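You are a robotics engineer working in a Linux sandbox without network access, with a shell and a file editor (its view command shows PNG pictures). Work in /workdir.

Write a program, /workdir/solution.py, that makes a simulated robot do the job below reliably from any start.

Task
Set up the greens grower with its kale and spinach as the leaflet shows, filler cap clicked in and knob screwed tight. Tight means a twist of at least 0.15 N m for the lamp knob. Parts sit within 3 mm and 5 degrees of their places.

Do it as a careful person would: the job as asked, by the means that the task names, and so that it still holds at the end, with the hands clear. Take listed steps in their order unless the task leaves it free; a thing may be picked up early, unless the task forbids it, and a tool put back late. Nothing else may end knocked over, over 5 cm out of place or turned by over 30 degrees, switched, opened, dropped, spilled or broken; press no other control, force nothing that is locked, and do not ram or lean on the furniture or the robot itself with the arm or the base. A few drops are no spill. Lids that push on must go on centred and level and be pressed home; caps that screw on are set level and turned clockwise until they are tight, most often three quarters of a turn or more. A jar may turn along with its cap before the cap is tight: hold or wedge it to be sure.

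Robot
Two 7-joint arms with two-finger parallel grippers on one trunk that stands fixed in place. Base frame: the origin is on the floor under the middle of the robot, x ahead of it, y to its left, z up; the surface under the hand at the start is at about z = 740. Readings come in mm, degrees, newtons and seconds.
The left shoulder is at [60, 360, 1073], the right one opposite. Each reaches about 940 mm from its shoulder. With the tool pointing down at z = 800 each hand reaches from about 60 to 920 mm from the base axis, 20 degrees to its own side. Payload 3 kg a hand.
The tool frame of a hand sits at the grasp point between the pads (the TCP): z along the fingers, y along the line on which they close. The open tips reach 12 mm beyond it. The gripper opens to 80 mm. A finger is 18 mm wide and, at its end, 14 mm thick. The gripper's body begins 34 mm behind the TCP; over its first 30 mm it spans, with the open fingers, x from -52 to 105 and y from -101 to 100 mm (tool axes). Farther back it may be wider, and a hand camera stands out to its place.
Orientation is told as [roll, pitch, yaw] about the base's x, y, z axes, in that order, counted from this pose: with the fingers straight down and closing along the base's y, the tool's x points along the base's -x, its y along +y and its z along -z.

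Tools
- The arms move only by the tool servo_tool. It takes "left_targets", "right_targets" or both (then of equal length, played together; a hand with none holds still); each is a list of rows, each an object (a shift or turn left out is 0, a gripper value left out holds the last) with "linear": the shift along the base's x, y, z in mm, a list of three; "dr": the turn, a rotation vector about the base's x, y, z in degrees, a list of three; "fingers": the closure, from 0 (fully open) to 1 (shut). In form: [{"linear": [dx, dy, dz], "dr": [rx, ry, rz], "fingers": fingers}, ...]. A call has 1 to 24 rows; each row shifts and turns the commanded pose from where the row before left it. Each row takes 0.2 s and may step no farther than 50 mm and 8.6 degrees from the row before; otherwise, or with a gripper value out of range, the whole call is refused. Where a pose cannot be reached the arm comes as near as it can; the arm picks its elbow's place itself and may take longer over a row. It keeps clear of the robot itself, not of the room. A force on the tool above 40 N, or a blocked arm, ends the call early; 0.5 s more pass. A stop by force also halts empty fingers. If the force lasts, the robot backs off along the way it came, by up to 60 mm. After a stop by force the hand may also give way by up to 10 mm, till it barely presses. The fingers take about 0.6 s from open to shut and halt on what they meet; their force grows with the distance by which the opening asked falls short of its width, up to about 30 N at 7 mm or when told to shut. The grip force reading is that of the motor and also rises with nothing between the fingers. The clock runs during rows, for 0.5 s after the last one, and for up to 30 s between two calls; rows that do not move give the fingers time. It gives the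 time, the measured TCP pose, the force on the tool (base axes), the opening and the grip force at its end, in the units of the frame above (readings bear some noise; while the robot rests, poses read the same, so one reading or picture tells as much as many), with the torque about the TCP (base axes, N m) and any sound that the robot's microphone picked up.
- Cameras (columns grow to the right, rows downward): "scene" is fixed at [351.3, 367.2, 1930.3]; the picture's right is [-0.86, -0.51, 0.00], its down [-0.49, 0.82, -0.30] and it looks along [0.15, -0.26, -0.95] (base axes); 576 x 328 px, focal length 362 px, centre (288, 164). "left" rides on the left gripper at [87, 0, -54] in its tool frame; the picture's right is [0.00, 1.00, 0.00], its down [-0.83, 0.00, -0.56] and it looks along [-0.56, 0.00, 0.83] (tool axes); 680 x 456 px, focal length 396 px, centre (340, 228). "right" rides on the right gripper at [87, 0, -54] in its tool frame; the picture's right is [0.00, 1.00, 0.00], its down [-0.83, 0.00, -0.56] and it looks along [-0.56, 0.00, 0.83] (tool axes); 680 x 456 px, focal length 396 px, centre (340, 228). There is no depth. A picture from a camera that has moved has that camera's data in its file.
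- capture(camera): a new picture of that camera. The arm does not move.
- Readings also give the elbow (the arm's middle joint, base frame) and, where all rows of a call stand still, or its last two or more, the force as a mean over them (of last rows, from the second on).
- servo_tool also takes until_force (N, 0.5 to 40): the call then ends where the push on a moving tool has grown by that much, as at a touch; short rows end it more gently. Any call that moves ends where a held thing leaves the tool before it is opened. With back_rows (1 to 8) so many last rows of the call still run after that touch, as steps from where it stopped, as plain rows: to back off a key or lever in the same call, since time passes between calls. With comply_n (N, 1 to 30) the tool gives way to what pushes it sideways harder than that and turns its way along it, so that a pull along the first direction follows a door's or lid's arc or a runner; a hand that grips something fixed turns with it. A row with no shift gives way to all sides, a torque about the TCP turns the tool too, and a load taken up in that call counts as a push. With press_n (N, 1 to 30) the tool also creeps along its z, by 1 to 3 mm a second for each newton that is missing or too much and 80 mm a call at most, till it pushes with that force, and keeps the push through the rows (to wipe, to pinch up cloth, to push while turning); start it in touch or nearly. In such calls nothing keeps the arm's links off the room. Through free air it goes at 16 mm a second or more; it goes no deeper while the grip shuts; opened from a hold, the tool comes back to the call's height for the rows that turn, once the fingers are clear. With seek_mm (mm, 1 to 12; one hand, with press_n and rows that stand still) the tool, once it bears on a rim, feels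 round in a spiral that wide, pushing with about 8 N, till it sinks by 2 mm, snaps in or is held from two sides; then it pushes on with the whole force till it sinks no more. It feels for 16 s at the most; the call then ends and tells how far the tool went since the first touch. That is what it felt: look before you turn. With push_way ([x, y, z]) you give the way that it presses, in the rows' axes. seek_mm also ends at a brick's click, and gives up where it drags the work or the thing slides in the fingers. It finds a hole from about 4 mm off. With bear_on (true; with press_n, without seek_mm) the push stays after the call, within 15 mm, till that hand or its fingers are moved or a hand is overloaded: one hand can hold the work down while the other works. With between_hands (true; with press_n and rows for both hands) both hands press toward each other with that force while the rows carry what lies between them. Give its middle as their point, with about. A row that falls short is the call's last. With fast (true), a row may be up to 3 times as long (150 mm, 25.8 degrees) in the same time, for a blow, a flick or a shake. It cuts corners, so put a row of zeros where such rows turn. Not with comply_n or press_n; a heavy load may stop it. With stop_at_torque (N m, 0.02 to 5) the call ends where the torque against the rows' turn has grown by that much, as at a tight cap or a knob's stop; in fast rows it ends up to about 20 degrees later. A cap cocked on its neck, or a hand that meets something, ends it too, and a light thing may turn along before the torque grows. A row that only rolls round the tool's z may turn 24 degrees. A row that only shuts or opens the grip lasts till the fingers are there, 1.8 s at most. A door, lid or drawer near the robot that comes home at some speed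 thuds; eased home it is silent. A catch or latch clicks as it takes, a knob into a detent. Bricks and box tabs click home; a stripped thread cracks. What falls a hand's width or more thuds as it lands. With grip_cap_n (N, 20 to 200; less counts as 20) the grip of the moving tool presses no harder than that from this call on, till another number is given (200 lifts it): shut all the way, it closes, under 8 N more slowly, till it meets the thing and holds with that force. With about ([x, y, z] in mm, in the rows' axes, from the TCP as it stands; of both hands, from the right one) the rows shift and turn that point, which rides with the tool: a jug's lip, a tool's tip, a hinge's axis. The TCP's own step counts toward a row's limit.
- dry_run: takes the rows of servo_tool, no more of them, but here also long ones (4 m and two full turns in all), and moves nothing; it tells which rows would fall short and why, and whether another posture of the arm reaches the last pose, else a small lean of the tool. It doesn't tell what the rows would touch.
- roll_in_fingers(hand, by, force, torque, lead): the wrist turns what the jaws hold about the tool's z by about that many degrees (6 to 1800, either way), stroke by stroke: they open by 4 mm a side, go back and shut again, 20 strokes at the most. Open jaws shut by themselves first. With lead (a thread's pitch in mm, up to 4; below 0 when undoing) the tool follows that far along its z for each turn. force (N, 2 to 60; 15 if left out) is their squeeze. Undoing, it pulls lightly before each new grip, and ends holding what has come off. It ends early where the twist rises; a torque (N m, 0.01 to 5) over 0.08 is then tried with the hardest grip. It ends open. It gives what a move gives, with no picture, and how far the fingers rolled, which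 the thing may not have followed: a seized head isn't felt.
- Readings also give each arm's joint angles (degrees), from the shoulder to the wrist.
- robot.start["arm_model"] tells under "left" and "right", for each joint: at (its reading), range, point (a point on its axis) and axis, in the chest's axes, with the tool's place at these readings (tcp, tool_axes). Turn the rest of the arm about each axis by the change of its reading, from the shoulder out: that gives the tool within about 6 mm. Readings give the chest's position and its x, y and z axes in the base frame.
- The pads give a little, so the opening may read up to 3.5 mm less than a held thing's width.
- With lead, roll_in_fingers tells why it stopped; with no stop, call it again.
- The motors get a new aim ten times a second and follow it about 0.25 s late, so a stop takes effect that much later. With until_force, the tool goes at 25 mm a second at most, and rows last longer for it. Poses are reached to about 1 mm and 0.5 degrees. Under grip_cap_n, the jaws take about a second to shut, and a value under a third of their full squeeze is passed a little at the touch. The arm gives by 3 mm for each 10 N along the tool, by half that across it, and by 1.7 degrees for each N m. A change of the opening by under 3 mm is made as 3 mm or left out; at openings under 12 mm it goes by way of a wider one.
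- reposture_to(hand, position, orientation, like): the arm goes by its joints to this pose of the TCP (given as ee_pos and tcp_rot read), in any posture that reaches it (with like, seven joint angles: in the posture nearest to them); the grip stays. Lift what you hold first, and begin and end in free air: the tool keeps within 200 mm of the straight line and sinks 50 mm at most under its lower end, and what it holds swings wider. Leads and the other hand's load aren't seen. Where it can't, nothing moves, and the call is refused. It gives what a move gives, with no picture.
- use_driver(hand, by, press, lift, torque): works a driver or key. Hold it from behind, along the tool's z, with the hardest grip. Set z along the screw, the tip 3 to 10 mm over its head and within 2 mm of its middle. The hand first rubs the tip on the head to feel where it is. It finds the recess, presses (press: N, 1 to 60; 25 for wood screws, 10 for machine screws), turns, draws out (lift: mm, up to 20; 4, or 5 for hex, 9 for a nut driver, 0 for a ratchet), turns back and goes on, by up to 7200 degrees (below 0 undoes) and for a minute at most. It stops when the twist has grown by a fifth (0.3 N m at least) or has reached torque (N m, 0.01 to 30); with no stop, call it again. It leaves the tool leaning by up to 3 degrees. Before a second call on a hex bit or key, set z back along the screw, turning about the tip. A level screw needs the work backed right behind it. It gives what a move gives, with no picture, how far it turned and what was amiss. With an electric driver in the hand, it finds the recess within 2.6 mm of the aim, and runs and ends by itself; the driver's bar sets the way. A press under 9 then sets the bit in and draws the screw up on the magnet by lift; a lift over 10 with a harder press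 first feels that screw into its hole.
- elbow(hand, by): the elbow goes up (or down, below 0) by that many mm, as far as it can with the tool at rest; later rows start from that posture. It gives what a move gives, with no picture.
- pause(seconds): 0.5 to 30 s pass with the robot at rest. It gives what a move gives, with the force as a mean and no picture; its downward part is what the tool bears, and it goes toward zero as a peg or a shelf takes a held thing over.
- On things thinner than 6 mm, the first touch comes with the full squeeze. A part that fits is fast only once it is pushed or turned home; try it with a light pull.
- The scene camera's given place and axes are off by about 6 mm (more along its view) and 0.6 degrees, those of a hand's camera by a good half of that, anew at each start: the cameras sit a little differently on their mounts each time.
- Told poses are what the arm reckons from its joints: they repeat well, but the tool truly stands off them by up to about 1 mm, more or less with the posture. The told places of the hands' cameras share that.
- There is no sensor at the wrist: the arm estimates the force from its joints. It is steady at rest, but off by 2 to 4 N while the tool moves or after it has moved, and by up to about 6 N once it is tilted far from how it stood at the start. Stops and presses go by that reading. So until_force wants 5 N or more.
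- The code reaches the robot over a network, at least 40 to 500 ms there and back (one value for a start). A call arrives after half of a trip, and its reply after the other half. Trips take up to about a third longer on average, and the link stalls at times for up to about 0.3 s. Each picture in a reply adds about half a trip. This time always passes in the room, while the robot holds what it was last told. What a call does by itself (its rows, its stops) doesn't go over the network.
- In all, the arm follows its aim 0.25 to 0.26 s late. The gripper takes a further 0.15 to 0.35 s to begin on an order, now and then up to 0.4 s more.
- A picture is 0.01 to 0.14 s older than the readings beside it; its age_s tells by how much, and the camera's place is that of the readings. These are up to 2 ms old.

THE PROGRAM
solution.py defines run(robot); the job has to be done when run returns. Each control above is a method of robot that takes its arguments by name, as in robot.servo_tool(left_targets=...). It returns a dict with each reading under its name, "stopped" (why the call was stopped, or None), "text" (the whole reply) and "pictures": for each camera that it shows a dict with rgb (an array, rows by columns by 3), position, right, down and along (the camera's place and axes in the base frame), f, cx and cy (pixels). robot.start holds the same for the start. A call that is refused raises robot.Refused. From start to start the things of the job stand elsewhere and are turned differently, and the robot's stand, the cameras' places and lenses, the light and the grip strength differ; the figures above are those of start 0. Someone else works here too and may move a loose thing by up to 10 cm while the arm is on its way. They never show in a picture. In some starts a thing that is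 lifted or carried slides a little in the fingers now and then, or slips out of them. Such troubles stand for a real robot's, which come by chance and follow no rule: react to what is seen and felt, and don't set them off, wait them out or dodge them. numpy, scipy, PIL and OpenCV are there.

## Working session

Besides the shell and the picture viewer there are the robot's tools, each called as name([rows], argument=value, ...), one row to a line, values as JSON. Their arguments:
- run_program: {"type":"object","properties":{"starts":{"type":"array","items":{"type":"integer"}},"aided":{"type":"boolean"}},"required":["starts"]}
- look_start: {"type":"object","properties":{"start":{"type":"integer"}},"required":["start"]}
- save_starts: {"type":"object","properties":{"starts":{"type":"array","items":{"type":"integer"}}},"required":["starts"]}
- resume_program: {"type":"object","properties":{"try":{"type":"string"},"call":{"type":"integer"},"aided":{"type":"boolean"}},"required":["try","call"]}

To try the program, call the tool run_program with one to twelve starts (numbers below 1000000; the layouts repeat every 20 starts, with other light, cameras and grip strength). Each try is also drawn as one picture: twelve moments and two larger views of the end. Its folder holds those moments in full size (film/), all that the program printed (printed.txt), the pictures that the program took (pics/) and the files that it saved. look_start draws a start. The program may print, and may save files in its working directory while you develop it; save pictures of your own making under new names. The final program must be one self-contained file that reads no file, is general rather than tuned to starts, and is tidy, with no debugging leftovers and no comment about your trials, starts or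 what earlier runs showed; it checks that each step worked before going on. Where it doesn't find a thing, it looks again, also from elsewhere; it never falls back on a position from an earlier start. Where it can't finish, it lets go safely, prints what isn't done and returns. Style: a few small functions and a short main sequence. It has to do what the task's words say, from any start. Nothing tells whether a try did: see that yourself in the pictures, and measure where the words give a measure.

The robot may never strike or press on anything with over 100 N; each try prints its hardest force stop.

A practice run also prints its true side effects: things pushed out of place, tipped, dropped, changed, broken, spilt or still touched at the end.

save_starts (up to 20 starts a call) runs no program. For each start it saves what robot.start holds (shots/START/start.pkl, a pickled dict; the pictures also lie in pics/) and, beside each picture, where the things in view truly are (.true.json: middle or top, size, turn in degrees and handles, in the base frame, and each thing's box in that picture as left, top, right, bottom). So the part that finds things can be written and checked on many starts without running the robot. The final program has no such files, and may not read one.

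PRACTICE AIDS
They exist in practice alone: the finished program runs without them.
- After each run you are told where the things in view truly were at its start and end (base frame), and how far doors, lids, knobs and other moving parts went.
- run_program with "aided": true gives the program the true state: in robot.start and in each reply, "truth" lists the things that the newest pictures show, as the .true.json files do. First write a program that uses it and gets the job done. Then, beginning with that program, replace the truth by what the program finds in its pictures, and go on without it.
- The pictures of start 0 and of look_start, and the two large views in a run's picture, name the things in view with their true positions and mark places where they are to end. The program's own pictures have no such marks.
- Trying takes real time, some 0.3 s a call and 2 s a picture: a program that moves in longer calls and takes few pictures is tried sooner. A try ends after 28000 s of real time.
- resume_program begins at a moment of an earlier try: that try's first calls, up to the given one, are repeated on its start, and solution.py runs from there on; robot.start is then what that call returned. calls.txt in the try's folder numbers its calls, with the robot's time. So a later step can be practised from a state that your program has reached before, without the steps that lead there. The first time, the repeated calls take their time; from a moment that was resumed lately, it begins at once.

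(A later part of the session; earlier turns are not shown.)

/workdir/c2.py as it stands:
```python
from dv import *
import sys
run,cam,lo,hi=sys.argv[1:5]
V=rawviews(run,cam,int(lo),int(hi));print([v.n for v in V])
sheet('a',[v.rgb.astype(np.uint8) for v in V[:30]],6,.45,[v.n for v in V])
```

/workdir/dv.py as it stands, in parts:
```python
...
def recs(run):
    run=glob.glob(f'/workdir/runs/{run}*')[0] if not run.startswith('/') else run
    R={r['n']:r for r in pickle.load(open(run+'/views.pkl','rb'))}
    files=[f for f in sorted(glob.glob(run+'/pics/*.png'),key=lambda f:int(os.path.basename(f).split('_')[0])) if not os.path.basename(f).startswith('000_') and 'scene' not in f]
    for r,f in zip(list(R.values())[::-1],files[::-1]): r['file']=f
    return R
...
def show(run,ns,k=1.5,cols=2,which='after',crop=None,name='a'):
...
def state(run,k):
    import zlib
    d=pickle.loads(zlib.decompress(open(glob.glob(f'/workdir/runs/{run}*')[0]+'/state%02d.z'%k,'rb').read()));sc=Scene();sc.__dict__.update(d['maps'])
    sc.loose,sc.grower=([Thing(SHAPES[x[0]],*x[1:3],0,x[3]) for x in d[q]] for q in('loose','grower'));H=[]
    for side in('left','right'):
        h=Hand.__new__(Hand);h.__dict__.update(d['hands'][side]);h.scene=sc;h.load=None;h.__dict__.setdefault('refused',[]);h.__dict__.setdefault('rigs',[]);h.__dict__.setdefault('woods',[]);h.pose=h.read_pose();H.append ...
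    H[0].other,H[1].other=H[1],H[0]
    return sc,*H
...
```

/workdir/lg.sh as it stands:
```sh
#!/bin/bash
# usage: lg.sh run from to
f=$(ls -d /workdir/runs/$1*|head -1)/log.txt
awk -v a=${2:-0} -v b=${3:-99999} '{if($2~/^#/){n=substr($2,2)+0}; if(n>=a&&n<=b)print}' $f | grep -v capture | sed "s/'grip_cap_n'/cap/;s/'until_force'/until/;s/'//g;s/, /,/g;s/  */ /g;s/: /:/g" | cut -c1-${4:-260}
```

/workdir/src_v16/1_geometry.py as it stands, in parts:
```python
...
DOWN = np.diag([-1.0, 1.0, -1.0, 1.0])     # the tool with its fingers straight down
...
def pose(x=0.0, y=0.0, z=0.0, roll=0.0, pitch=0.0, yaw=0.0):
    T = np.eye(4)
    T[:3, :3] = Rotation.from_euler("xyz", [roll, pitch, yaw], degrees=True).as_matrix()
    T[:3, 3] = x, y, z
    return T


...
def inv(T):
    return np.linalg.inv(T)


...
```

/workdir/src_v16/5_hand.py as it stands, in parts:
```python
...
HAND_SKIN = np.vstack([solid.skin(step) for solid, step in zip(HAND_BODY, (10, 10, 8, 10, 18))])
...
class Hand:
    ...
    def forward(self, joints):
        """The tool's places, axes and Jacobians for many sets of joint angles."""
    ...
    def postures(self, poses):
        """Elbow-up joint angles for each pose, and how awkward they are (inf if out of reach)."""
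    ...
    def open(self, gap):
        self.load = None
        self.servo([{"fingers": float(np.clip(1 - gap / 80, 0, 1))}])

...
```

View /workdir/v/a.png

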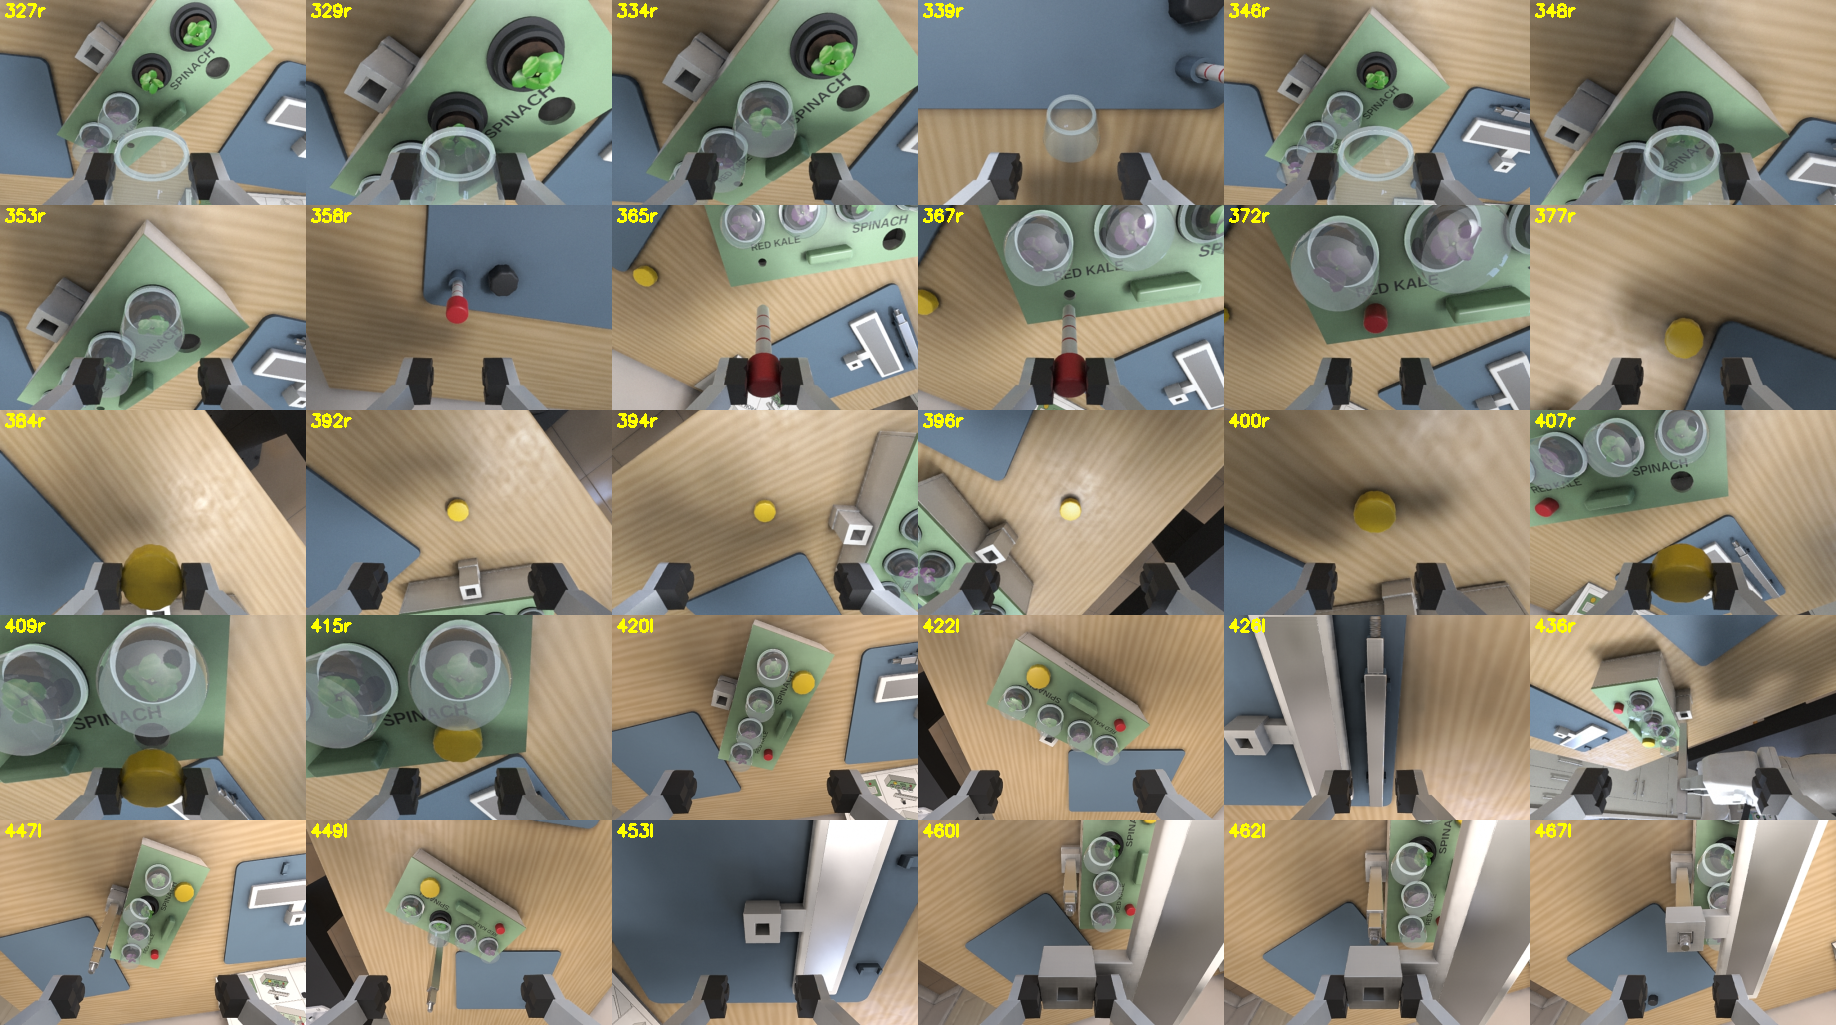

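```bash
cd /workdir && ./lg.sh 032_start111 422 450 250; cat src/6_survey.py
```

```text
622 fit deck [420,422] d [ 2.86 1.36 -0.07] [0. 0. 0.] sup 0.81
622 fit tank [420,422] d [ 0.09 -0.5 -0. ] [0. 0. 0.1] sup 0.98
622 plan post 112
628 #423 repos l {} [554.0,469.9,944.1] [-0.6,0.2,82.7] F [-0.5,-1.4,0.0] g 80.0 0.0 
629 #424 servo l {n:1,d:[0,0,0],f:0.67} [554.0,469.6,944.0] [-0.6,0.2,82.6] F [-0.3,-1.4,0.0] g 26.0 0.1 
630 #425 servo l {n:3,d:[0.0,0.0,-110.2]} [554.1,469.4,834.3] [-0.6,0.2,82.6] F [-0.9,-0.5,-0.2] g 26.0 0.0 
630 fit post [426] d [ 0.39 -1.1 -0.07] [-0. 0. -0.1] sup 0.93
631 #427 servo l {n:1,d:[0.3,-1.1,-30.0]} [554.4,467.9,804.8] [-0.7,0.2,82.6] F [0.4,-0.3,0.9] g 26.0 0.1 
633 #428 servo l {until:8,n:6,d:[0.0,0.0,-30.0]} [554.2,468.2,774.7] [-0.6,0.2,82.6] F [0.0,-0.4,0.3] g 26.0 0.1 
634 #429 servo l {cap:200,n:2,d:[0,0,0],f:1.0} [554.0,468.3,774.2] [-0.6,0.2,82.6] F [-0.4,-0.6,0.4] g 15.5 31.2 
635 #430 servo l {n:3,d:[0.0,0.0,30.0]} [553.6,468.3,804.0] [-0.6,0.3,82.6] F [0.2,-0.4,-1.4] g 15.5 31.2 
637 #431 servo l {n:4,d:[0.0,0.0,140.2]} [553.9,468.3,944.8] [-0.6,0.3,82.6] F [-0.1,0.8,-2.8] g 15.5 31.0 
641 #432 repos l {} [515.2,83.8,1042.7] [-3.9,89.3,-127.1] F [-1.2,-1.7,-2.0] g 15.5 30.9 
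642 #433 servo l {n:3,d:[0.0,0.0,-90.4]} [514.8,84.3,952.0] [-0.2,89.3,-123.4] F [-0.7,-3.1,-2.5] g 15.5 31.3 
645 #434 repos r {} [686.3,-72.7,1004.6] [-0.2,-23.0,135.1] F [1.2,-0.2,1.0] g 41.9 0.0 
647 #435 servo r {n:1,d:[0,0,0],f:0.0} [687.1,-73.6,1004.4] [-0.2,-23.0,135.1] F [0.7,-0.1,0.6] g 80.0 0.0 
647 #437 REFUSED reposture_to it found no way there; nothing moved [370.0,180.0,1058.0] [0.0,-8.0,-30.0] [63.0,14.0,-0.0,103.0,-9.0,64.0,96.0]
647 #438 REFUSED reposture_to it found no way there; nothing moved [286.0,93.0,1004.0] [0.0,-23.0,0.0] [68.0,-5.0,0.0,138.0,-32.0,43.0,91.0]
650 #439 repos r {} [379.6,-540.3,1059.8] [-0.1,-0.1,-0.2] F [0.1,0.0,0.0] g 80.0 0.1 
650 fit post [436] d [0.26 0.04 0.05] [-0. -0.4 0.2] sup 0.63
650 fit post [436] d [-0.44 0.08 0.12] [-0. -0.4 0.1] sup 0.44
650 fit post [436] d [-0.13 0. 0.18] [-0. -0.4 0.1] sup 0.45
650 fit post [436] d [ 0.1 -0.06 0.14] [-0. -0.4 0.2] sup 0.67
650 fit post [436] d [ 0.11 -0.06 0.09] [-0. -0.4 0.2] sup 0.59
650 fit post [436] d [ 0.06 -0.06 -2.31] [ 0. -2.4 -0. ] sup 0.17
650 fit post [436] d [-0.26 -0.05 -1.21] [-0. 1.8 0. ] sup 0.19
650 fit post [436] d [ 0.75 -0.1 -2.58] [0. 0.3 0. ] sup 0.17
650 fit post [436] d [-1.91 0.01 -3.4 ] [ 0. 2.6 -0.1] sup 0.23
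650 fit post [436] d [ 0.77 -0.13 -1.48] [-0. -0.8 0.1] sup 0.23
650 fit post [436] d [-0.05 -0.05 -0.88] [-0. 2.5 0. ] sup 0.19
650 fit post [436] d [-0.34 -0.02 -1.16] [ 0. 2.7 -0. ] sup 0.13
650 fit post [436] d [-0.59 -0.13 -3.58] [0. 3.3 0.1] sup 0.21
650 fit post [436] d [ 0.97 -0.04 3.57] [-0. 7.1 0.1] sup 0.49
650 fit post [436] d [ 0.05 -0.17 -4.04] [ 0. -2.3 0.1] sup 0.27
650 fit post [436] d [ 0.51 -0.03 0.29] [0. 4.2 0. ] sup 0.12
650 fit post [436] d [-0.49 -0.1 -2.52] [0. 3.5 0.1] sup 0.23
650 fit deck [436] d [-1.77 -0.4 0.08] [ 0. 0. -0.3] sup 0.97
650 fit tank [436] d [-0.39 -0.58 -0.04] [ 0. -0. -0.2] sup 0.97
651 #440 servo l {n:2,d:[-2.9,-0.7,-18.2]} [512.2,83.2,934.4] [21.7,89.8,-102.1] F [-0.2,-1.3,-2.3] g 15.5 30.6 
655 #441 servo l {until:6,n:15,d:[0.0,0.0,-58.0]} [512.6,83.4,887.2] [77.3,89.4,-46.4] F [2.0,-2.8,-1.0] g 15.5 31.0 STOP row 14 (left hand):force 
655 depth post [ 0.35 -0.13 -0.76]
656 #442 servo l {n:1,d:[0,0,0],f:0.68} [512.5,83.4,887.2] [92.8,90.0,-30.9] F [0.5,-1.5,-2.0] g 25.4 0.1 
657 #443 servo l {n:4,d:[0.0,0.0,50.0]} [512.2,83.7,937.2] [55.1,90.0,-68.6] F [0.0,-3.6,-2.8] g 25.4 0.1 
659 #444 servo l {n:5,d:[0.0,0.0,177.5]} [512.1,84.0,1115.6] [15.9,89.9,-107.8] F [0.4,-2.7,-2.4] g 25.4 0.0 
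661 #445 repos l {} [458.3,186.0,1055.1] [0.2,-0.1,-15.0] F [-0.7,-2.1,0.9] g 25.4 0.1 
663 #446 servo l {n:1,d:[0,0,0],f:0.0} [457.6,185.4,1054.9] [0.1,-0.2,-14.9] F [-0.4,-1.5,0.1] g 80.0 0.0 
666 #448 repos l {} [562.0,265.5,1055.1] [-0.1,-0.1,-89.9] F [-1.3,0.3,0.8] g 80.0 0.1 
666 fit deck [447,449] d [ 1.64 0.36 -0.04] [0. 0. 0.3] sup 0.86
666 fit post [447,449] d [ 0.82 0.18 -0.06] [ 0.3 0.5 -0.4] sup 0.91
666 seated post [-0. 0.7 -0.1] 0.6 0.9 0.72
666 STEP 17 lamp after call 447
666 plan lamp 8
670 #450 repos l {} [676.3,476.1,1054.9] [0.1,0.2,82.4] F [-0.7,-1.1,-1.4] g 80.0 0.1 


# ---------------------------------------------------------------- looking over the table

KIT = {"left": Counter({DECK: 1, POST: 1, LAMP: 1}),
       "right": Counter({PUMP: 1, BASKET: 4, PLUG: 4, DOME: 4, GAUGE: 1, CAP: 1, KNOB: 1})}
ZONE = {"left": ((280, -220), (940, 760), 0), "right": ((240, -620), (980, 320), 0)}
WHOLE_TABLE = ((170, -620), (980, 800), 0)
LEDGES = (14, 62, 76, 92, 114, 201, 216)     # heights at which a part may come to lie on the grower
# Rounds of sights: the point looked at, the camera's distance, and the tool's yaw and pitch.
SIGHTS = {
    "left": [[(640, 400, 450, 0, 10), (640, 100, 440, 0, 15), (400, 120, 420, 0, 22),
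              (640, 200, 440, -90, 8), (640, 350, 440, 80, 8)],
             [(600, 560, 400, 20, 10), (560, 450, 400, -70, 10), (700, 520, 380, 70, 15), (520, 250, 420, 0, 0),
              (380, 450, 420, 100, 10), (380, 400, 420, -120, 10)]],
    "right": [[(500, -210, 430, 0, 15), (720, -210, 400, 0, 22), (600, -100, 430, -90, 8),
               (600, -290, 430, 90, 8), (740, -240, 380, -60, 0), (740, -200, 380, 60, 0)],
              [(560, 20, 400, 30, 10), (700, -440, 380, -20, 10), (480, -400, 400, 60, 5),
               (760, -20, 380, 0, 0), (400, -100, 400, -60, 5), (450, 150, 400, 40, 10),
               (340, -200, 420, 120, 10)]]}


def view_from(hand, goal):
    """A list with the view from that tool pose; it is empty if the arm doesn't get there."""
    try:
        hand.travel(goal)
    except Mishap:
        return []
    if hand.gap < 70:
        hand.open(80)
    return [hand.look()]


def views_of(hand, sights):
    goals = [hand.eyeing([x, y, TABLE + 30], *rest) for x, y, *rest in sights]
    return [view for goal, cost in zip(goals, hand.postures(goals)[1]) if cost < np.inf
            for view in view_from(hand, goal)]


def views_around(hand, point, count=3, distance=290, pitch=0, hindrance=lambda goal: 0):
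    """So many views of the point from different sides, as far as they are within reach."""
    yaws, leans = grid_in((0, 0), (345, 30), 15).T
    goals, views = [hand.eyeing(point, distance, yaw, pitch - lean) for yaw, lean in zip(yaws, leans)], []
    cost = hand.postures(goals)[1] + [hindrance(goal) for goal in goals] + 8 * leans
    while len(views) < count and cost.min() < np.inf:
        best = cost.argmin()
        taken = view_from(hand, goals[best])
        cost[np.cos(np.radians(yaws - yaws[best])) > (0.3 if taken else 0.9)] = np.inf
        views += taken
    return views


def watch(hand, point):
    """Two views by the other hand's camera of what this hand holds over the point."""
    body = [(hand.pose, solid) for solid in HAND_BODY + fingers(hand.gap)]
    arm = np.linspace(hand.pose[:3, 3], apply(hand.pose, [0, 0, -400]), 5)

    def hindrance(goal):
        room = length(arm - apply(goal, [0, 0, -120])).min()
        if room < 170 or hidden(point, apply(goal, LENS), body, 10)[0]:
            return np.inf
        return 5 * max(0, 330 - room) + length(goal[:3, 3] - hand.other.shoulder) / 10

    views = views_around(hand.other, point, 2, 400, -8, hindrance)
    for view in views:
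        view.screens += body
    hand.other.park()
    return views


def borne_out(thing, views, others):
    """Whether the views agree that the thing is where it is thought to be."""
    showing = [view for view in views if view.shows(thing.middle)]
    if len(showing) < 2:
        return True
    seen, others = Thing(thing.shape, thing.pose), [t for t in others if t is not thing]
    fit([seen], showing, (1.5, 1.5, 0.5, 0.5, 0.5, 2), others, reaches=(5, 3, 2))
    return merit(seen, showing, others) > 0.25


def inspect(hand, thing):
    """Looks from close by for a thing that may lie any way up, and adds it to the scene if it is there."""
    scene = hand.scene

    def hindrance(goal):
        return 200 * hidden(thing.middle, apply(goal, LENS), bodies_of(scene.things))[0]

    views = views_around(hand, thing.middle, pitch=8, hindrance=hindrance)
    if len(views) < 3:
        views += views_around(hand.other, thing.middle, pitch=8, hindrance=hindrance)
    zones = [zone_around(thing.middle, 20 + thing.shape.size / 2, max(0, thing.bottom - MAT))]
    found = find_fallen(scene, {thing.shape: 1}, views, zones, (3, 5 if thing.shape.size > 150 else 20), scene.least)
    scene.loose += found
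    note("inspect", brief(thing), [brief(t, views) for t in found])


def missing(hand):
    return KIT[hand.side] - Counter(t.shape for t in hand.scene.things)


def take_stock(hand, views, rounds_done):
    """Looks for this hand's missing parts, wherever they may have fallen, in more and more views."""
    scene = hand.scene
    rounds = [(eye, sights) for eye in (hand, hand.other) for sights in SIGHTS[eye.side]]
    ledges = [zone_around(scene.base.middle, 170, rise) for rise in LEDGES
              if TABLE + rise < max(t.top for t in scene.grower) + 5]
    for eye, sights in [(hand, [])] + rounds[rounds_done:]:
        if not missing(hand):
            scene.least = 0.36
            return
        views = views + (views_of(eye, sights) if sights else [])
        scene.chart(views)
        wanted = {shape: count + 1 for shape, count in missing(hand).items()}
        found = find_fallen(scene, wanted, views, [scene.on_table(WHOLE_TABLE)] + ledges, (6, 3), scene.least - 0.06)
        note("stock", [brief(t, views) for t in found])
        for thing in found:
            if thing.shape in missing(hand):
                inspect(hand, thing)
    scene.least = max(0.2, scene.least - 0.05)


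def add_parts(hand, views):
    """Adds those of this hand's parts that the views show laid out."""
    scene = hand.scene
    for least in (0.62, 0.35):
        scene.chart(views)
        found = find(missing(hand), scene.past_leaflet(views), scene.on_table(ZONE[hand.side]), scene.things, least)
        note("parts", [brief(t, views) for t in found])
        scene.loose += found
    scene.chart(views)


def calibrate(things, views):
    """Corrects the camera by the tank on the table and the deck on its mat."""
    for thing in things:
        thing.pose = levelled(thing.pose, TABLE if thing.shape is TANK else MAT + 12)
    fit(things, views, (8, 8, 0.1, 0.1, 0.1, 5), things, reaches=(14, 10, 8, 6, 4, 3, 2, 2), calibrate=True)


def survey_left(hand):
    """Finds the tank and the large parts, and corrects the left camera by them."""
    scene, views = hand.scene, []
    for sights in SIGHTS["left"]:
        views += views_of(hand, sights)
        for _ in range(2):
            found = find({TANK: 1, DECK: 1}, views, ZONE["left"])
            calibrate(found, views)
        if len(found) == 2:
            break
    else:
        raise Mishap("the tank and the deck are not both in sight")
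    tank, deck = sorted(found, key=lambda t: t.shape is DECK)
    views += views_around(hand, tank.middle)
    centre(tank, views, [deck])
    calibrate(found, views)
    scene.grower, scene.loose = [tank], [deck]
    add_parts(hand, views)
    note("left mount", hand.mount.round(2), tank.pose[:3, 3].round(1), round(heading(tank.pose[:3, 0])), tank.support)
    return views


def survey_right(hand):
    """Corrects the right camera by the tank, and finds the small parts."""
    scene = hand.scene
    views = views_around(hand, scene.base.middle) + views_of(hand, SIGHTS["right"][0])
    calibrate([scene.base], views)
    if scene.base.support < 0.6:
        hand.mount[:] = 0
        calibrate([scene.base], find_grower(hand) + views)
    add_parts(hand, views)
    note("right mount", hand.mount.round(2), scene.base.pose[:3, 3].round(1), scene.base.support)
    return views


def see_grower(scene, views, doubt, load=None):
    """Measures the grower where it is thought to be; False if the views show that it isn't there."""
    base = scene.base
    seen = Thing(base.shape, levelled(base.pose, TABLE if base.shape is TANK else TABLE + 75))
    others = [t for t in scene.things if t.shape is not TANK and t is not base] + ([load] if load else [])
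    fit([seen], views, (doubt, doubt, 0.5, 0.1, 0.1, doubt / 2), others, reaches=(12, 8, 5, 3, 2))
    moved = length(seen.middle - base.middle)
    if seen.support > 0.5:
        scene.shift_grower(seen.pose @ inv(base.pose))
    return seen.support > 0.5 or seen.edges < 25 or seen.support > 0.35 and moved < 1.5


def see_fitted(scene, thing, views, load=None):
    """Measures a part of the grower within the play that it has there; tells whether it is there."""
    play = {POST: (1, 1, 0.4, 0.6, 0.6, 0.1), LAMP: (2, 2, 0.6, 1, 1, 2)}
    seen = Thing(thing.shape, thing.pose)
    others = [t for t in scene.things if t is not thing] + ([load] if load else [])
    fit([seen], views, play.get(thing.shape, (1, 1, 0.4, 0.05, 0.05, 0.5)), others, reaches=(10, 7, 5, 3, 2))
    if seen.support > 0.5:
        thing.pose = seen.pose
    return seen.support > 0.5


def find_grower(hand):
    """Looks at the grower from two sides, and searches for it if it has been moved; returns the views."""
    scene, base = hand.scene, hand.scene.base
    views = views_around(hand, base.middle, 2, 300)
    for distance, pitch in ((420, 10), (460, 0)):
        if see_grower(scene, views, 4):
            break
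        views += views_around(hand, base.middle, 3, distance, pitch)
        for found in find({base.shape: 1}, views, zone_around(base.middle, 240, base.bottom - TABLE)):
            if found.support > 0.5:
                scene.shift_grower(levelled(found.pose, base.pose[2, 3]) @ inv(base.pose))
    return views
```

```bash
cd /workdir && cat src/4_scene.py; python3 - <<'EOF'
from dv import *
R=recs('032_start111')
show('032_start111',[436,447],k=1.4)
EOF
```

```text
# ---------------------------------------------------------------- what is where

MAP_LOW, MAP_CELLS, MAP_CELL = np.array([100.0, -800.0]), np.array([500, 850]), 2.0
MAP = MAP_LOW + MAP_CELL * np.moveaxis(np.indices(MAP_CELLS), 0, -1)


def disc(radius):
    return cv2.getStructuringElement(cv2.MORPH_ELLIPSE, (int(radius / MAP_CELL) * 2 + 1,) * 2)


def cells(points):
    """The map's cells under these points."""
    index = np.clip(np.round((points[..., :2] - MAP_LOW) / MAP_CELL).astype(int), 0, MAP_CELLS - 1)
    return index[..., 0], index[..., 1]


def heights(things):
    """A map of the tops of these things."""
    top = np.zeros(MAP_CELLS, np.float32)
    for thing in things:
        for solid in thing.shape.solids:
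            patch = tuple(slice(c.min(), c.max() + 1) for c in cells(apply(thing.pose, solid.corners)))
            top[patch] = np.maximum(top[patch], solid.top(thing.pose, MAP[patch]))
    return top


def tidy(mask, fill, keep):
    """The mask with small gaps filled and small patches left out."""
    mask = cv2.morphologyEx(mask.astype(np.uint8), cv2.MORPH_CLOSE, disc(fill))
    return cv2.morphologyEx(mask, cv2.MORPH_OPEN, disc(keep)) > 0


def room_in(mask):
    """How far each cell of the mask is from its border."""
    return MAP_CELL * cv2.distanceTransform(mask.astype(np.uint8), cv2.DIST_L2, 5)


class Scene:
    def __init__(self):
        self.loose, self.grower = [], []
        self.wood, self.mat, self.white, self.leaflet = np.zeros((4, *MAP_CELLS), bool)
        self.ground = np.full(MAP_CELLS, TABLE, np.float32)
        self.highest = TABLE + 90     # up to where something may stand
        self.least = 0.36             # the rating from which a lost part counts as found

    @property
    def things(self):
        return self.loose + self.grower

    @property
    def top(self):
        return max([self.highest] + [t.top for t in self.things])

    def fitted(self, shape):
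        return next((t for t in self.grower if t.shape is shape), None)

    @property
    def base(self):
        """The part by which the grower is best seen."""
        return self.fitted(DECK) or self.fitted(TANK)

    def chart(self, views):
        """Adds to the maps of the table, the mats and the leaflet, which leans away from the robot."""
        def shown(colour, z):
            return np.max([from_above(v, colour, MAP_LOW, MAP_CELLS, z, MAP_CELL)[0] for v in views], 0) > 0.6

        self.wood |= tidy(shown("wood", TABLE) | (heights(self.things) > 0), 16, 4)
        self.mat |= tidy(shown("mat", MAT), 44, 30)
        self.white |= shown("white", TABLE)
        taken = cv2.dilate(heights(self.things), disc(12)) > 0
        self.leaflet = tidy(self.white & ~self.wood & ~self.mat & ~taken, 12, 44)
        slope = TABLE + np.minimum(300, 30 + 4 * MAP_CELL * np.cumsum(self.leaflet, axis=0))
        self.ground = np.select([self.leaflet, self.mat], [slope, MAT], TABLE).astype(np.float32)

    def past_leaflet(self, views):
        """The views with the leaflet, whose pictures look like parts, blotted out."""
        mask = cv2.dilate(self.leaflet.astype(np.float32), disc(6))
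        return [v.only(1 - cv2.warpPerspective(mask, v.warp(MAP_LOW, TABLE, MAP_CELL), v.clear.shape[::-1]))
                for v in views]

    def around_mats(self, margin):
        """The corners of the mats' surroundings, which reach farther towards the robot."""
        low, high = np.percentile(MAP[self.mat if self.mat.any() else self.wood], (0.5, 99.5), axis=0)
        return low - margin - [80, 0], high + margin

    def on_table(self, zone):
        low, high = self.around_mats(170)
        return np.maximum(zone[0], low), np.minimum(zone[1], high), zone[2]

    def floor(self):
        """The height below which no part can lie: the ground, and the fitted deck but for its holes."""
        deck = self.fitted(DECK)
        if not deck:
            return self.ground
        holes = [length(MAP - apply(deck.pose, [*xy, 0])[:2]) < r for r, xy in HOLES]
        return np.maximum(self.ground, heights([deck]) * ~np.any(holes, axis=0))

    def obstacles(self, but=()):
        return np.maximum(self.ground, heights([t for t in self.things if t not in but]))

    def bare(self, but=()):
        """Where the table itself is free."""
        low, high = self.around_mats(120)
        return self.wood & (self.obstacles(but) <= TABLE) & ((MAP > low) & (MAP < high)).all(-1)

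    def strike_off(self, thing):
        (self.loose if thing in self.loose else self.grower).remove(thing)

    def shift_grower(self, change):
        for thing in self.grower:
            thing.pose = change @ thing.pose
```

View /workdir/v/a.png

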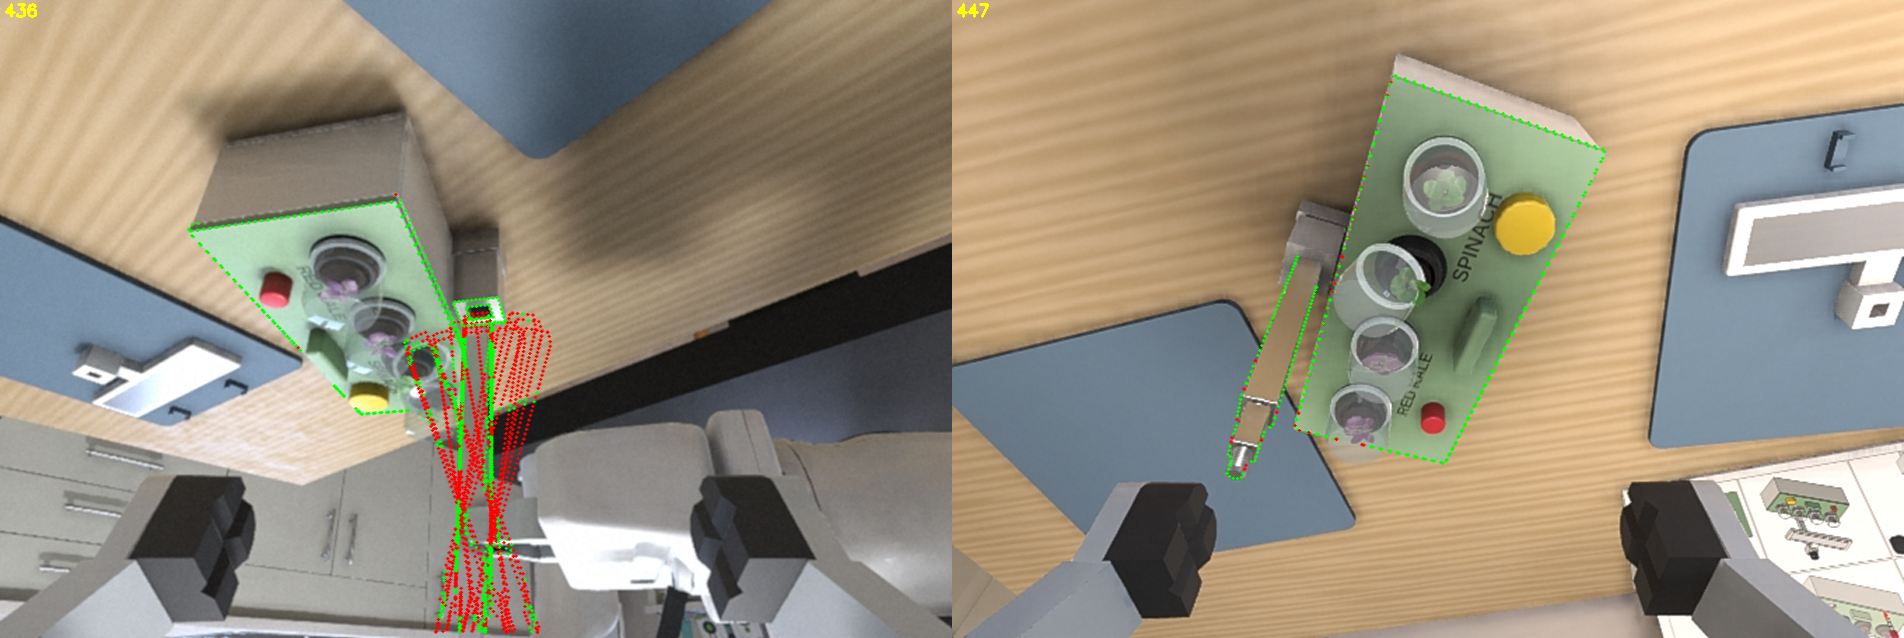

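```bash
cd /workdir && cat src/1_geometry.py | sed -n 1,75p; cat > d1.py <<'EOF'
from dv import *
sc,L,R=state('032_start111',16)
A=pose(553.9,468.3,944.8,-0.6,0.3,82.6)@DOWN;B=pose(515.2,83.8,1042.7,-3.9,89.3,-127.1)@DOWN
J,c=L.postures([A,B]);print(J.round(),c)
tip,Rm,_=L.forward(np.linspace(J[0],J[1],13))
foot=inv(B)@np.r_[521,93,1042.7-128,1];print(foot)
for t,r in zip(tip,Rm): print(t.round(),(t+r@foot[:3]).round())
print(sc.top)
EOF
python3 d1.py
```

```text
"""Assembles the greens grower as its leaflet shows.

Poses are 4x4 matrices; lengths are in mm and angles in degrees.
"""
import contextlib
import copy
import functools
import itertools
import re
from collections import Counter
from dataclasses import dataclass, field

import cv2
import numpy as np
from scipy.spatial import ConvexHull
from scipy.spatial.transform import Rotation

TABLE, MAT = 740.0, 748.0
UP = np.array([0.0, 0.0, 1.0])
DOWN = np.diag([-1.0, 1.0, -1.0, 1.0])     # the tool with its fingers straight down


class Mishap(Exception):
    """A step did not work out."""


class Refusal(Mishap):
    """The arm cannot do what it was asked to."""


# ---------------------------------------------------------------- poses

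def pose(x=0.0, y=0.0, z=0.0, roll=0.0, pitch=0.0, yaw=0.0):
    T = np.eye(4)
    T[:3, :3] = Rotation.from_euler("xyz", [roll, pitch, yaw], degrees=True).as_matrix()
    T[:3, 3] = x, y, z
    return T


def motion(step):
    """The pose of a shift and a rotation vector, six numbers in all."""
    T = np.eye(4)
    T[:3, :3] = Rotation.from_rotvec(step[3:], degrees=True).as_matrix()
    T[:3, 3] = step[:3]
    return T


def inv(T):
    return np.linalg.inv(T)


def apply(T, points):
    return np.asarray(points, float) @ T[:3, :3].T + T[:3, 3]


def shifted(T, shift):
    T = T.copy()
    T[:3, 3] += shift
    return T


def levelled(T, z=None):
    return pose(*T[:2, 3], z or T[2, 3], yaw=heading(T[:3, 0]))


def turn_between(A, B):
    """The rotation vector, in base axes, that takes A to B."""
    return Rotation.from_matrix(B[:3, :3] @ A[:3, :3].T).as_rotvec(degrees=True)


def length(v):
    return np.linalg.norm(v, axis=-1)


def heading(v):
[[-12.   3.   0. 135.   1.  41.  70.]
 [ 57.  21.  -2. 116. -73. 103. -41.]] [ 7.10853522 20.54096485]
[-1.27858059e+02 -7.80429571e-02  1.24334464e+01  1.00000000e+00]
[554. 468. 945.] [571. 595. 932.]
[551. 428. 936.] [607. 543. 925.]
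[545. 392. 929.] [635. 484. 916.]
[539. 362. 925.] [650. 423. 905.]
[533. 335. 925.] [654. 362. 893.]
[529. 311. 928.] [648. 307. 881.]
[527. 288. 934.] [634. 258. 870.]
[527. 263. 944.] [615. 217. 863.]
[528. 236. 958.] [594. 185. 861.]
[530. 205. 975.] [574. 158. 864.]
[529. 169. 995.] [555. 136. 874.]
[ 525.  129. 1018.] [537. 115. 891.]
[ 515.   84. 1043.] [521.  93. 915.]
854.3252893196056
```

```bash
cd /workdir && cat > d2.py <<'EOF'
from dv import *
import re,sys
sc,L,R=state('032_start111',16);H={'l':L,'r':R}
pts=np.vstack([HAND_SKIN,[0,0,12]]);out=[]
for d in sorted(glob.glob('runs/032*')+glob.glob('runs/027*')):
    if not os.path.exists(d+'/log.txt'): continue
    last={};step=-1
    for l in open(d+'/log.txt'):
        if ' STEP ' in l: step=int(l.split()[2])
        m=re.match(r'\d+\s+#(\d+) (\w+) ([lr]) \{.*?\} (\[.*?\]) (\[.*?\]) F',l)
        if not m: continue
        T=pose(*eval(m[4]),*eval(m[5]))@DOWN
        if m[2]=='repos' and m[3] in last:
            h=H[m[3]];J,c=h.postures([last[m[3]],T])
            if np.isfinite(c).all():
                tip,Rm,_=h.forward(np.linspace(J[0],J[1],13));low=tip[:,2]+(pts@Rm[:,2].T).min(0)
                top=830 if step<10 else 854 if step<17 else 965
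                out.append((low.min()-top,min(low[0],low[-1])-top,step,d[5:],m[1],m[3]))
        last[m[3]]=T
out.sort();print(len(out));a=np.array([o[0] for o in out]);print([(k,(a<k).sum()) for k in (0,10,20,30,40,50,60)])
for o in out[:14]: print(np.round(o[:2]),*o[2:])
EOF
python3 d2.py
```

```text
659
[(0, np.int64(0)), (10, np.int64(0)), (20, np.int64(0)), (30, np.int64(0)), (40, np.int64(0)), (50, np.int64(2)), (60, np.int64(5))]
[40. 79.] 16 032_start111 432 l
[49. 78.] 16 027_start80 381 l
[56. 74.] 9 027_start81 234 r
[59. 59.] 0 027_start84 83 l
[59. 59.] 0 027_start84 85 l
[63. 63.] 16 027_start85 372 r
[63. 63.] 16 027_start80 366 r
[64. 64.] 16 032_start111 417 r
[64. 64.] 16 032_start119 346 r
[64. 64.] 16 027_start84 386 r
[65. 76.] 15 032_start111 383 r
[66. 66.] 16 027_start81 367 r
[66. 66.] 16 027_start83 403 r
[67. 75.] 5 032_start111 162 r
```

```bash
cd /workdir && grep -n "^def \|^class " src/3_vision.py; sed -n '/^def fit(/,/^def /p' src/3_vision.py; grep "right mount" runs/032_start119/log.txt
```

```text
8:def fingers(gap):
16:def camera_pose(picture):
21:def wood_in(rgb):
28:class View:
88:def ramp(value, zero, one):
92:def classify(rgb, usual_wood):
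123:def spread(loop, view):
137:def visible_edges(thing, view, others):
161:def hidden(points, eye, bodies, grow=0.5):
168:def in_sight(points, thing, view, others):
177:def edge_offsets(view, pixels, normals, tones, reach):
192:def edge_equations(thing, view, others, reach):
206:def robust_step(offsets, slopes, weights, drift, doubt, scale):
216:def support(matched, slopes):
223:def fit(things, views, doubt, others=(), reaches=(6, 4, 2.5, 2), axes=np.eye(3), calibrate=False):
262:def from_above(view, colour, low, cells, z, cell=CELL):
269:def colour_level(views, colour, low, cells, z, cell=CELL):
275:def resting(shape, lean, under, floor):
282:def resting_poses(shape, fallen):
292:def stencil(shape, T, radius):
305:def stencils(shape, radius, fallen):
309:def guesses(shape, views, zone, tries, fallen):
337:def difference(a, b):
342:def colour_share(thing, views, colour=None, points=None, others=()):
355:def overlap(a, b):
362:def centre(thing, views, others):
375:def settle(thing, views, others, askew):
389:def merit(thing, views, others=()):
393:def greenness(plug, views):
400:def clash(a, b):
405:def right_way_round(thing, views):
422:def candidates(shape, views, zone, known, tries, fallen):
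436:def best_of(rated, wanted, views, known, least):
451:def find(wanted, views, zone, known=(), least=0.3):
461:def find_fallen(scene, wanted, views, zones, tries, least):
476:def zone_around(point, reach, rise=0):
def fit(things, views, doubt, others=(), reaches=(6, 4, 2.5, 2), axes=np.eye(3), calibrate=False):
    """Moves the things till their edges lie on those in the pictures.

    doubt is how far each may be off along and about the given axes. With calibrate, the
    camera's mount is corrected as well.
    """
    count = len(things)
    doubt = np.r_[np.tile(np.array(doubt, float), count), ([5] * 3 + [0.5] * 3) * calibrate]
    drift = np.r_[np.zeros(6 * count), views[0].mount if calibrate else []]
    frame = np.kron(np.eye(2), axes)
    for reach in reaches:
        offsets, slopes, owner = [], [], []
        for (i, thing), view in itertools.product(enumerate(things), views):
            off, by_thing, by_camera = edge_equations(thing, view, others, reach)
            rows = np.zeros((len(off), 6 * count + 6))
            rows[:, 6 * i:6 * i + 6], rows[:, -6:] = by_thing @ frame, by_camera
            offsets.append(off), slopes.append(rows[:, :len(doubt)]), owner.append(np.full(len(off), i))
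        weights = np.concatenate([np.full(len(off), 12 / (len(off) + 20)) for off in offsets])
        offsets, slopes, owner = np.concatenate(offsets), np.vstack(slopes), np.concatenate(owner)
        step = robust_step(offsets, slopes, weights, drift, doubt, reach / 3)
        drift += step
        for i, thing in enumerate(things):
            middle, mine = thing.middle, owner == i
            by_shift = slopes[mine, 6 * i:6 * i + 3] @ axes.T @ thing.pose[:3, :3]
            allowed = np.maximum(1.2, thing.shape.rough * length(by_shift))
            thing.pose = shifted(motion(frame @ step[6 * i:6 * i + 6]) @ shifted(thing.pose, -middle), middle)
            thing.edges = mine.sum()
            thing.support = support(abs(offsets - slopes @ step)[mine] < allowed, by_shift)
        if calibrate:
            views[0].mount += step[-6:]


# ---------------------------------------------------------------- finding parts on the table

CELL = 3.0
LEVELS = TABLE + np.arange(3, 90, 6)
FALLEN_LEANS = (0, 25, 50, 78, 90, 115, 145, 180)


def from_above(view, colour, low, cells, z, cell=CELL):
100 right mount [-0.4  -1.54  1.49 -0.42 -0.03 -0.21] [601.    9.1 740. ] 0.9558359621451105
```

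```bash
cd /workdir && python3 c2.py 029_start119 left 320 360 && cp v/a.png v/b.png && python3 c2.py 029_start119 right 376 470
```

```text
[327, 330, 337, 341, 350, 354]
[376, 378, 383, 387, 389, 391, 393, 395, 398, 400, 402, 406, 410, 412, 414, 416, 418, 421, 423, 425, 429, 437, 439, 441, 443, 446, 448, 450, 452, 455, 457, 459, 461, 463, 466, 468, 470]
```

View /workdir/v/a.png

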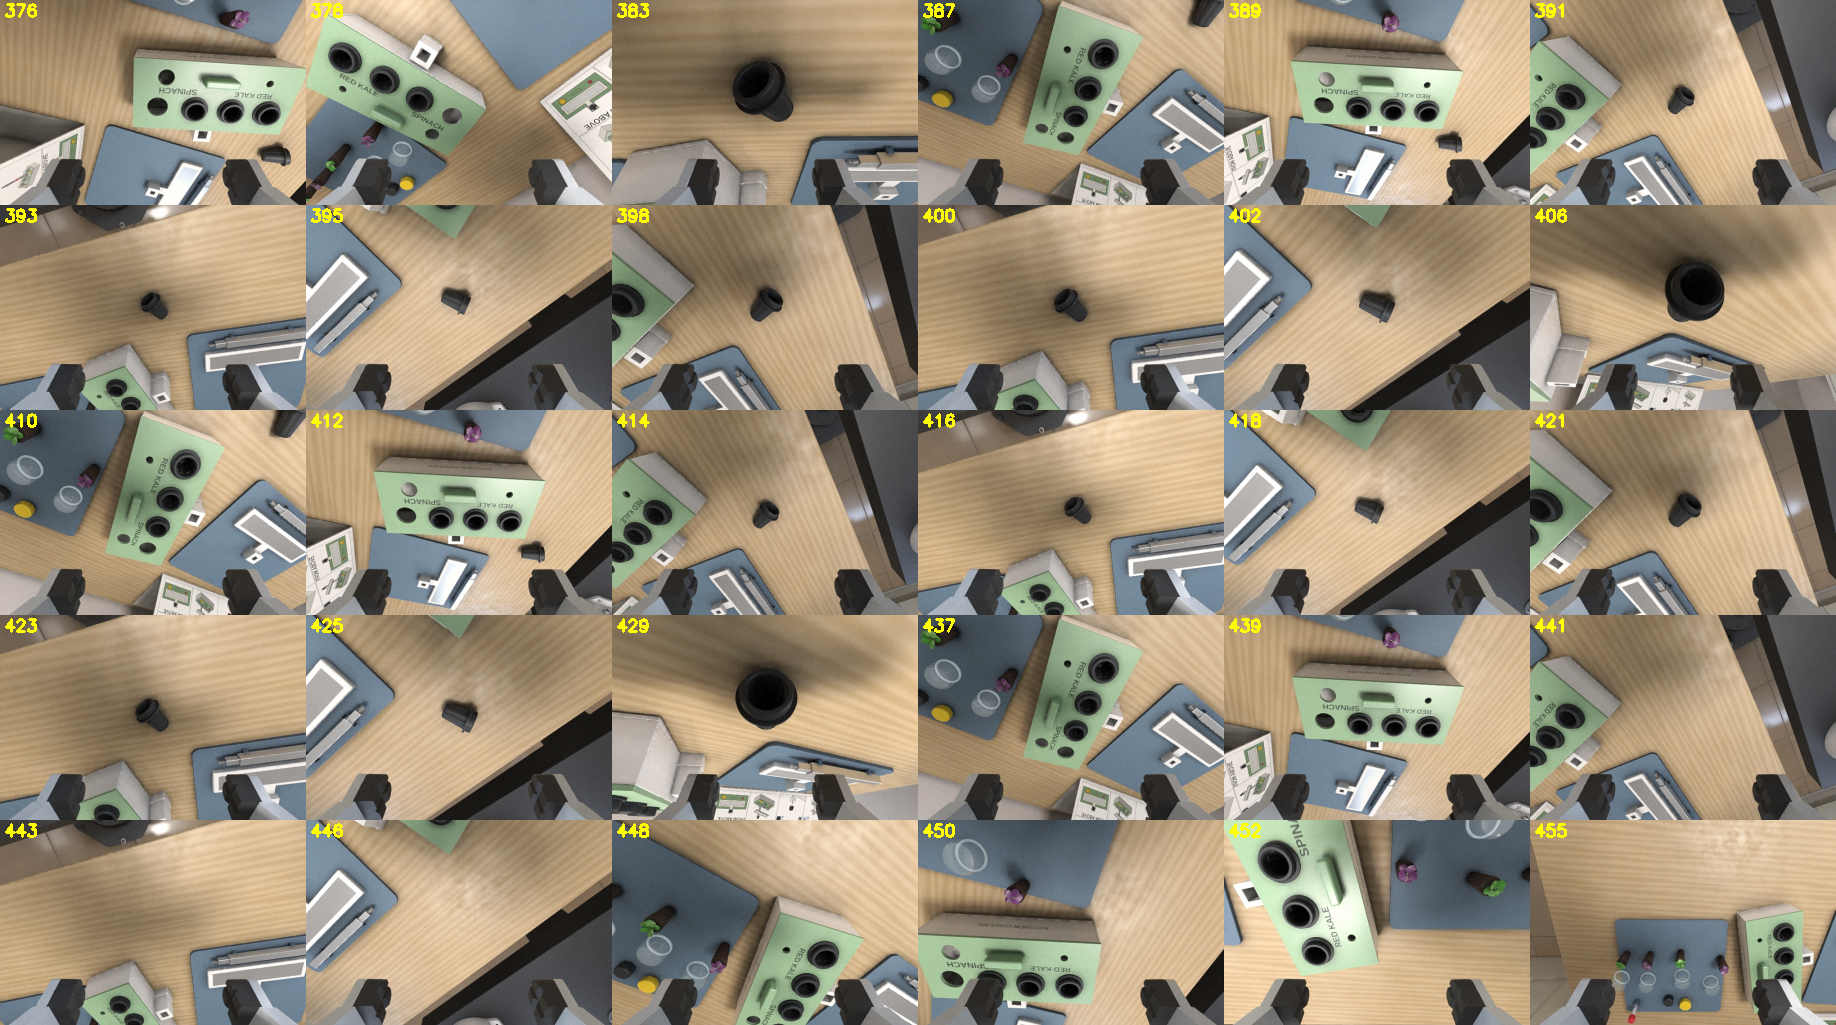

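View /workdir/v/b.png

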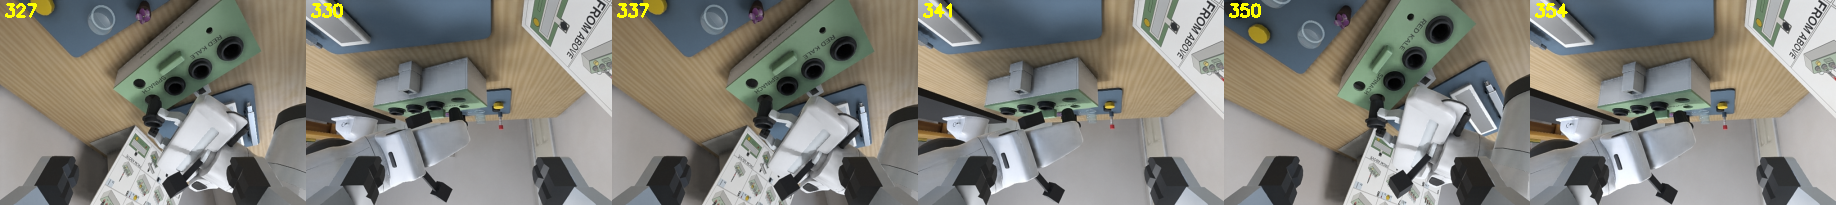

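```bash
cd /workdir && cat > d3.py <<'EOF'
import glob,re,os
import numpy as np
from scipy.spatial.transform import Rotation as Ro
for d in sorted(glob.glob('runs/0[12]*')):
    if not os.path.exists(d+'/log.txt'): continue
    L=open(d+'/log.txt').read().split('\n');lastfit=''
    for i,l in enumerate(L):
        m=re.search(r'fit (\w+) \[\d+\] d (.*) sup',l)
        if m: lastfit=m[1];fd=m[2]
        m=re.match(r"\d+\s+#(\d+) servo ([lr]) \{'grip_cap_n.*?\} (\[.*?\]) (\[.*?\]) F .* g ([\d.]+) ([\d.]+)",l)
        if m and lastfit=='basket':
            p=eval(m[3]);r=eval(m[4]);t=np.degrees(np.arccos(Ro.from_euler('xyz',r,degrees=True).as_matrix()[2,2]))
            if p[2]<790:
                nxt=next((x for x in L[i:] if re.search('MISHAP|seated|inspect',x)),'')
                print(d[5:],m[1],'z',p[2],'pitch',r[1],'g',m[5],m[6],re.sub(r'\s+',' ',fd),'|',nxt[4:50])
EOF
python3 d3.py
```

```text
022_start77 235 z 763.2 pitch 44.6 g 42.8 27.6 [-0.35 -0.2 0.02] [-0.4 0.4 -0.2] | seated basket [ 0.3 -0.3  0.2] 0.1 1.0 0.94
```

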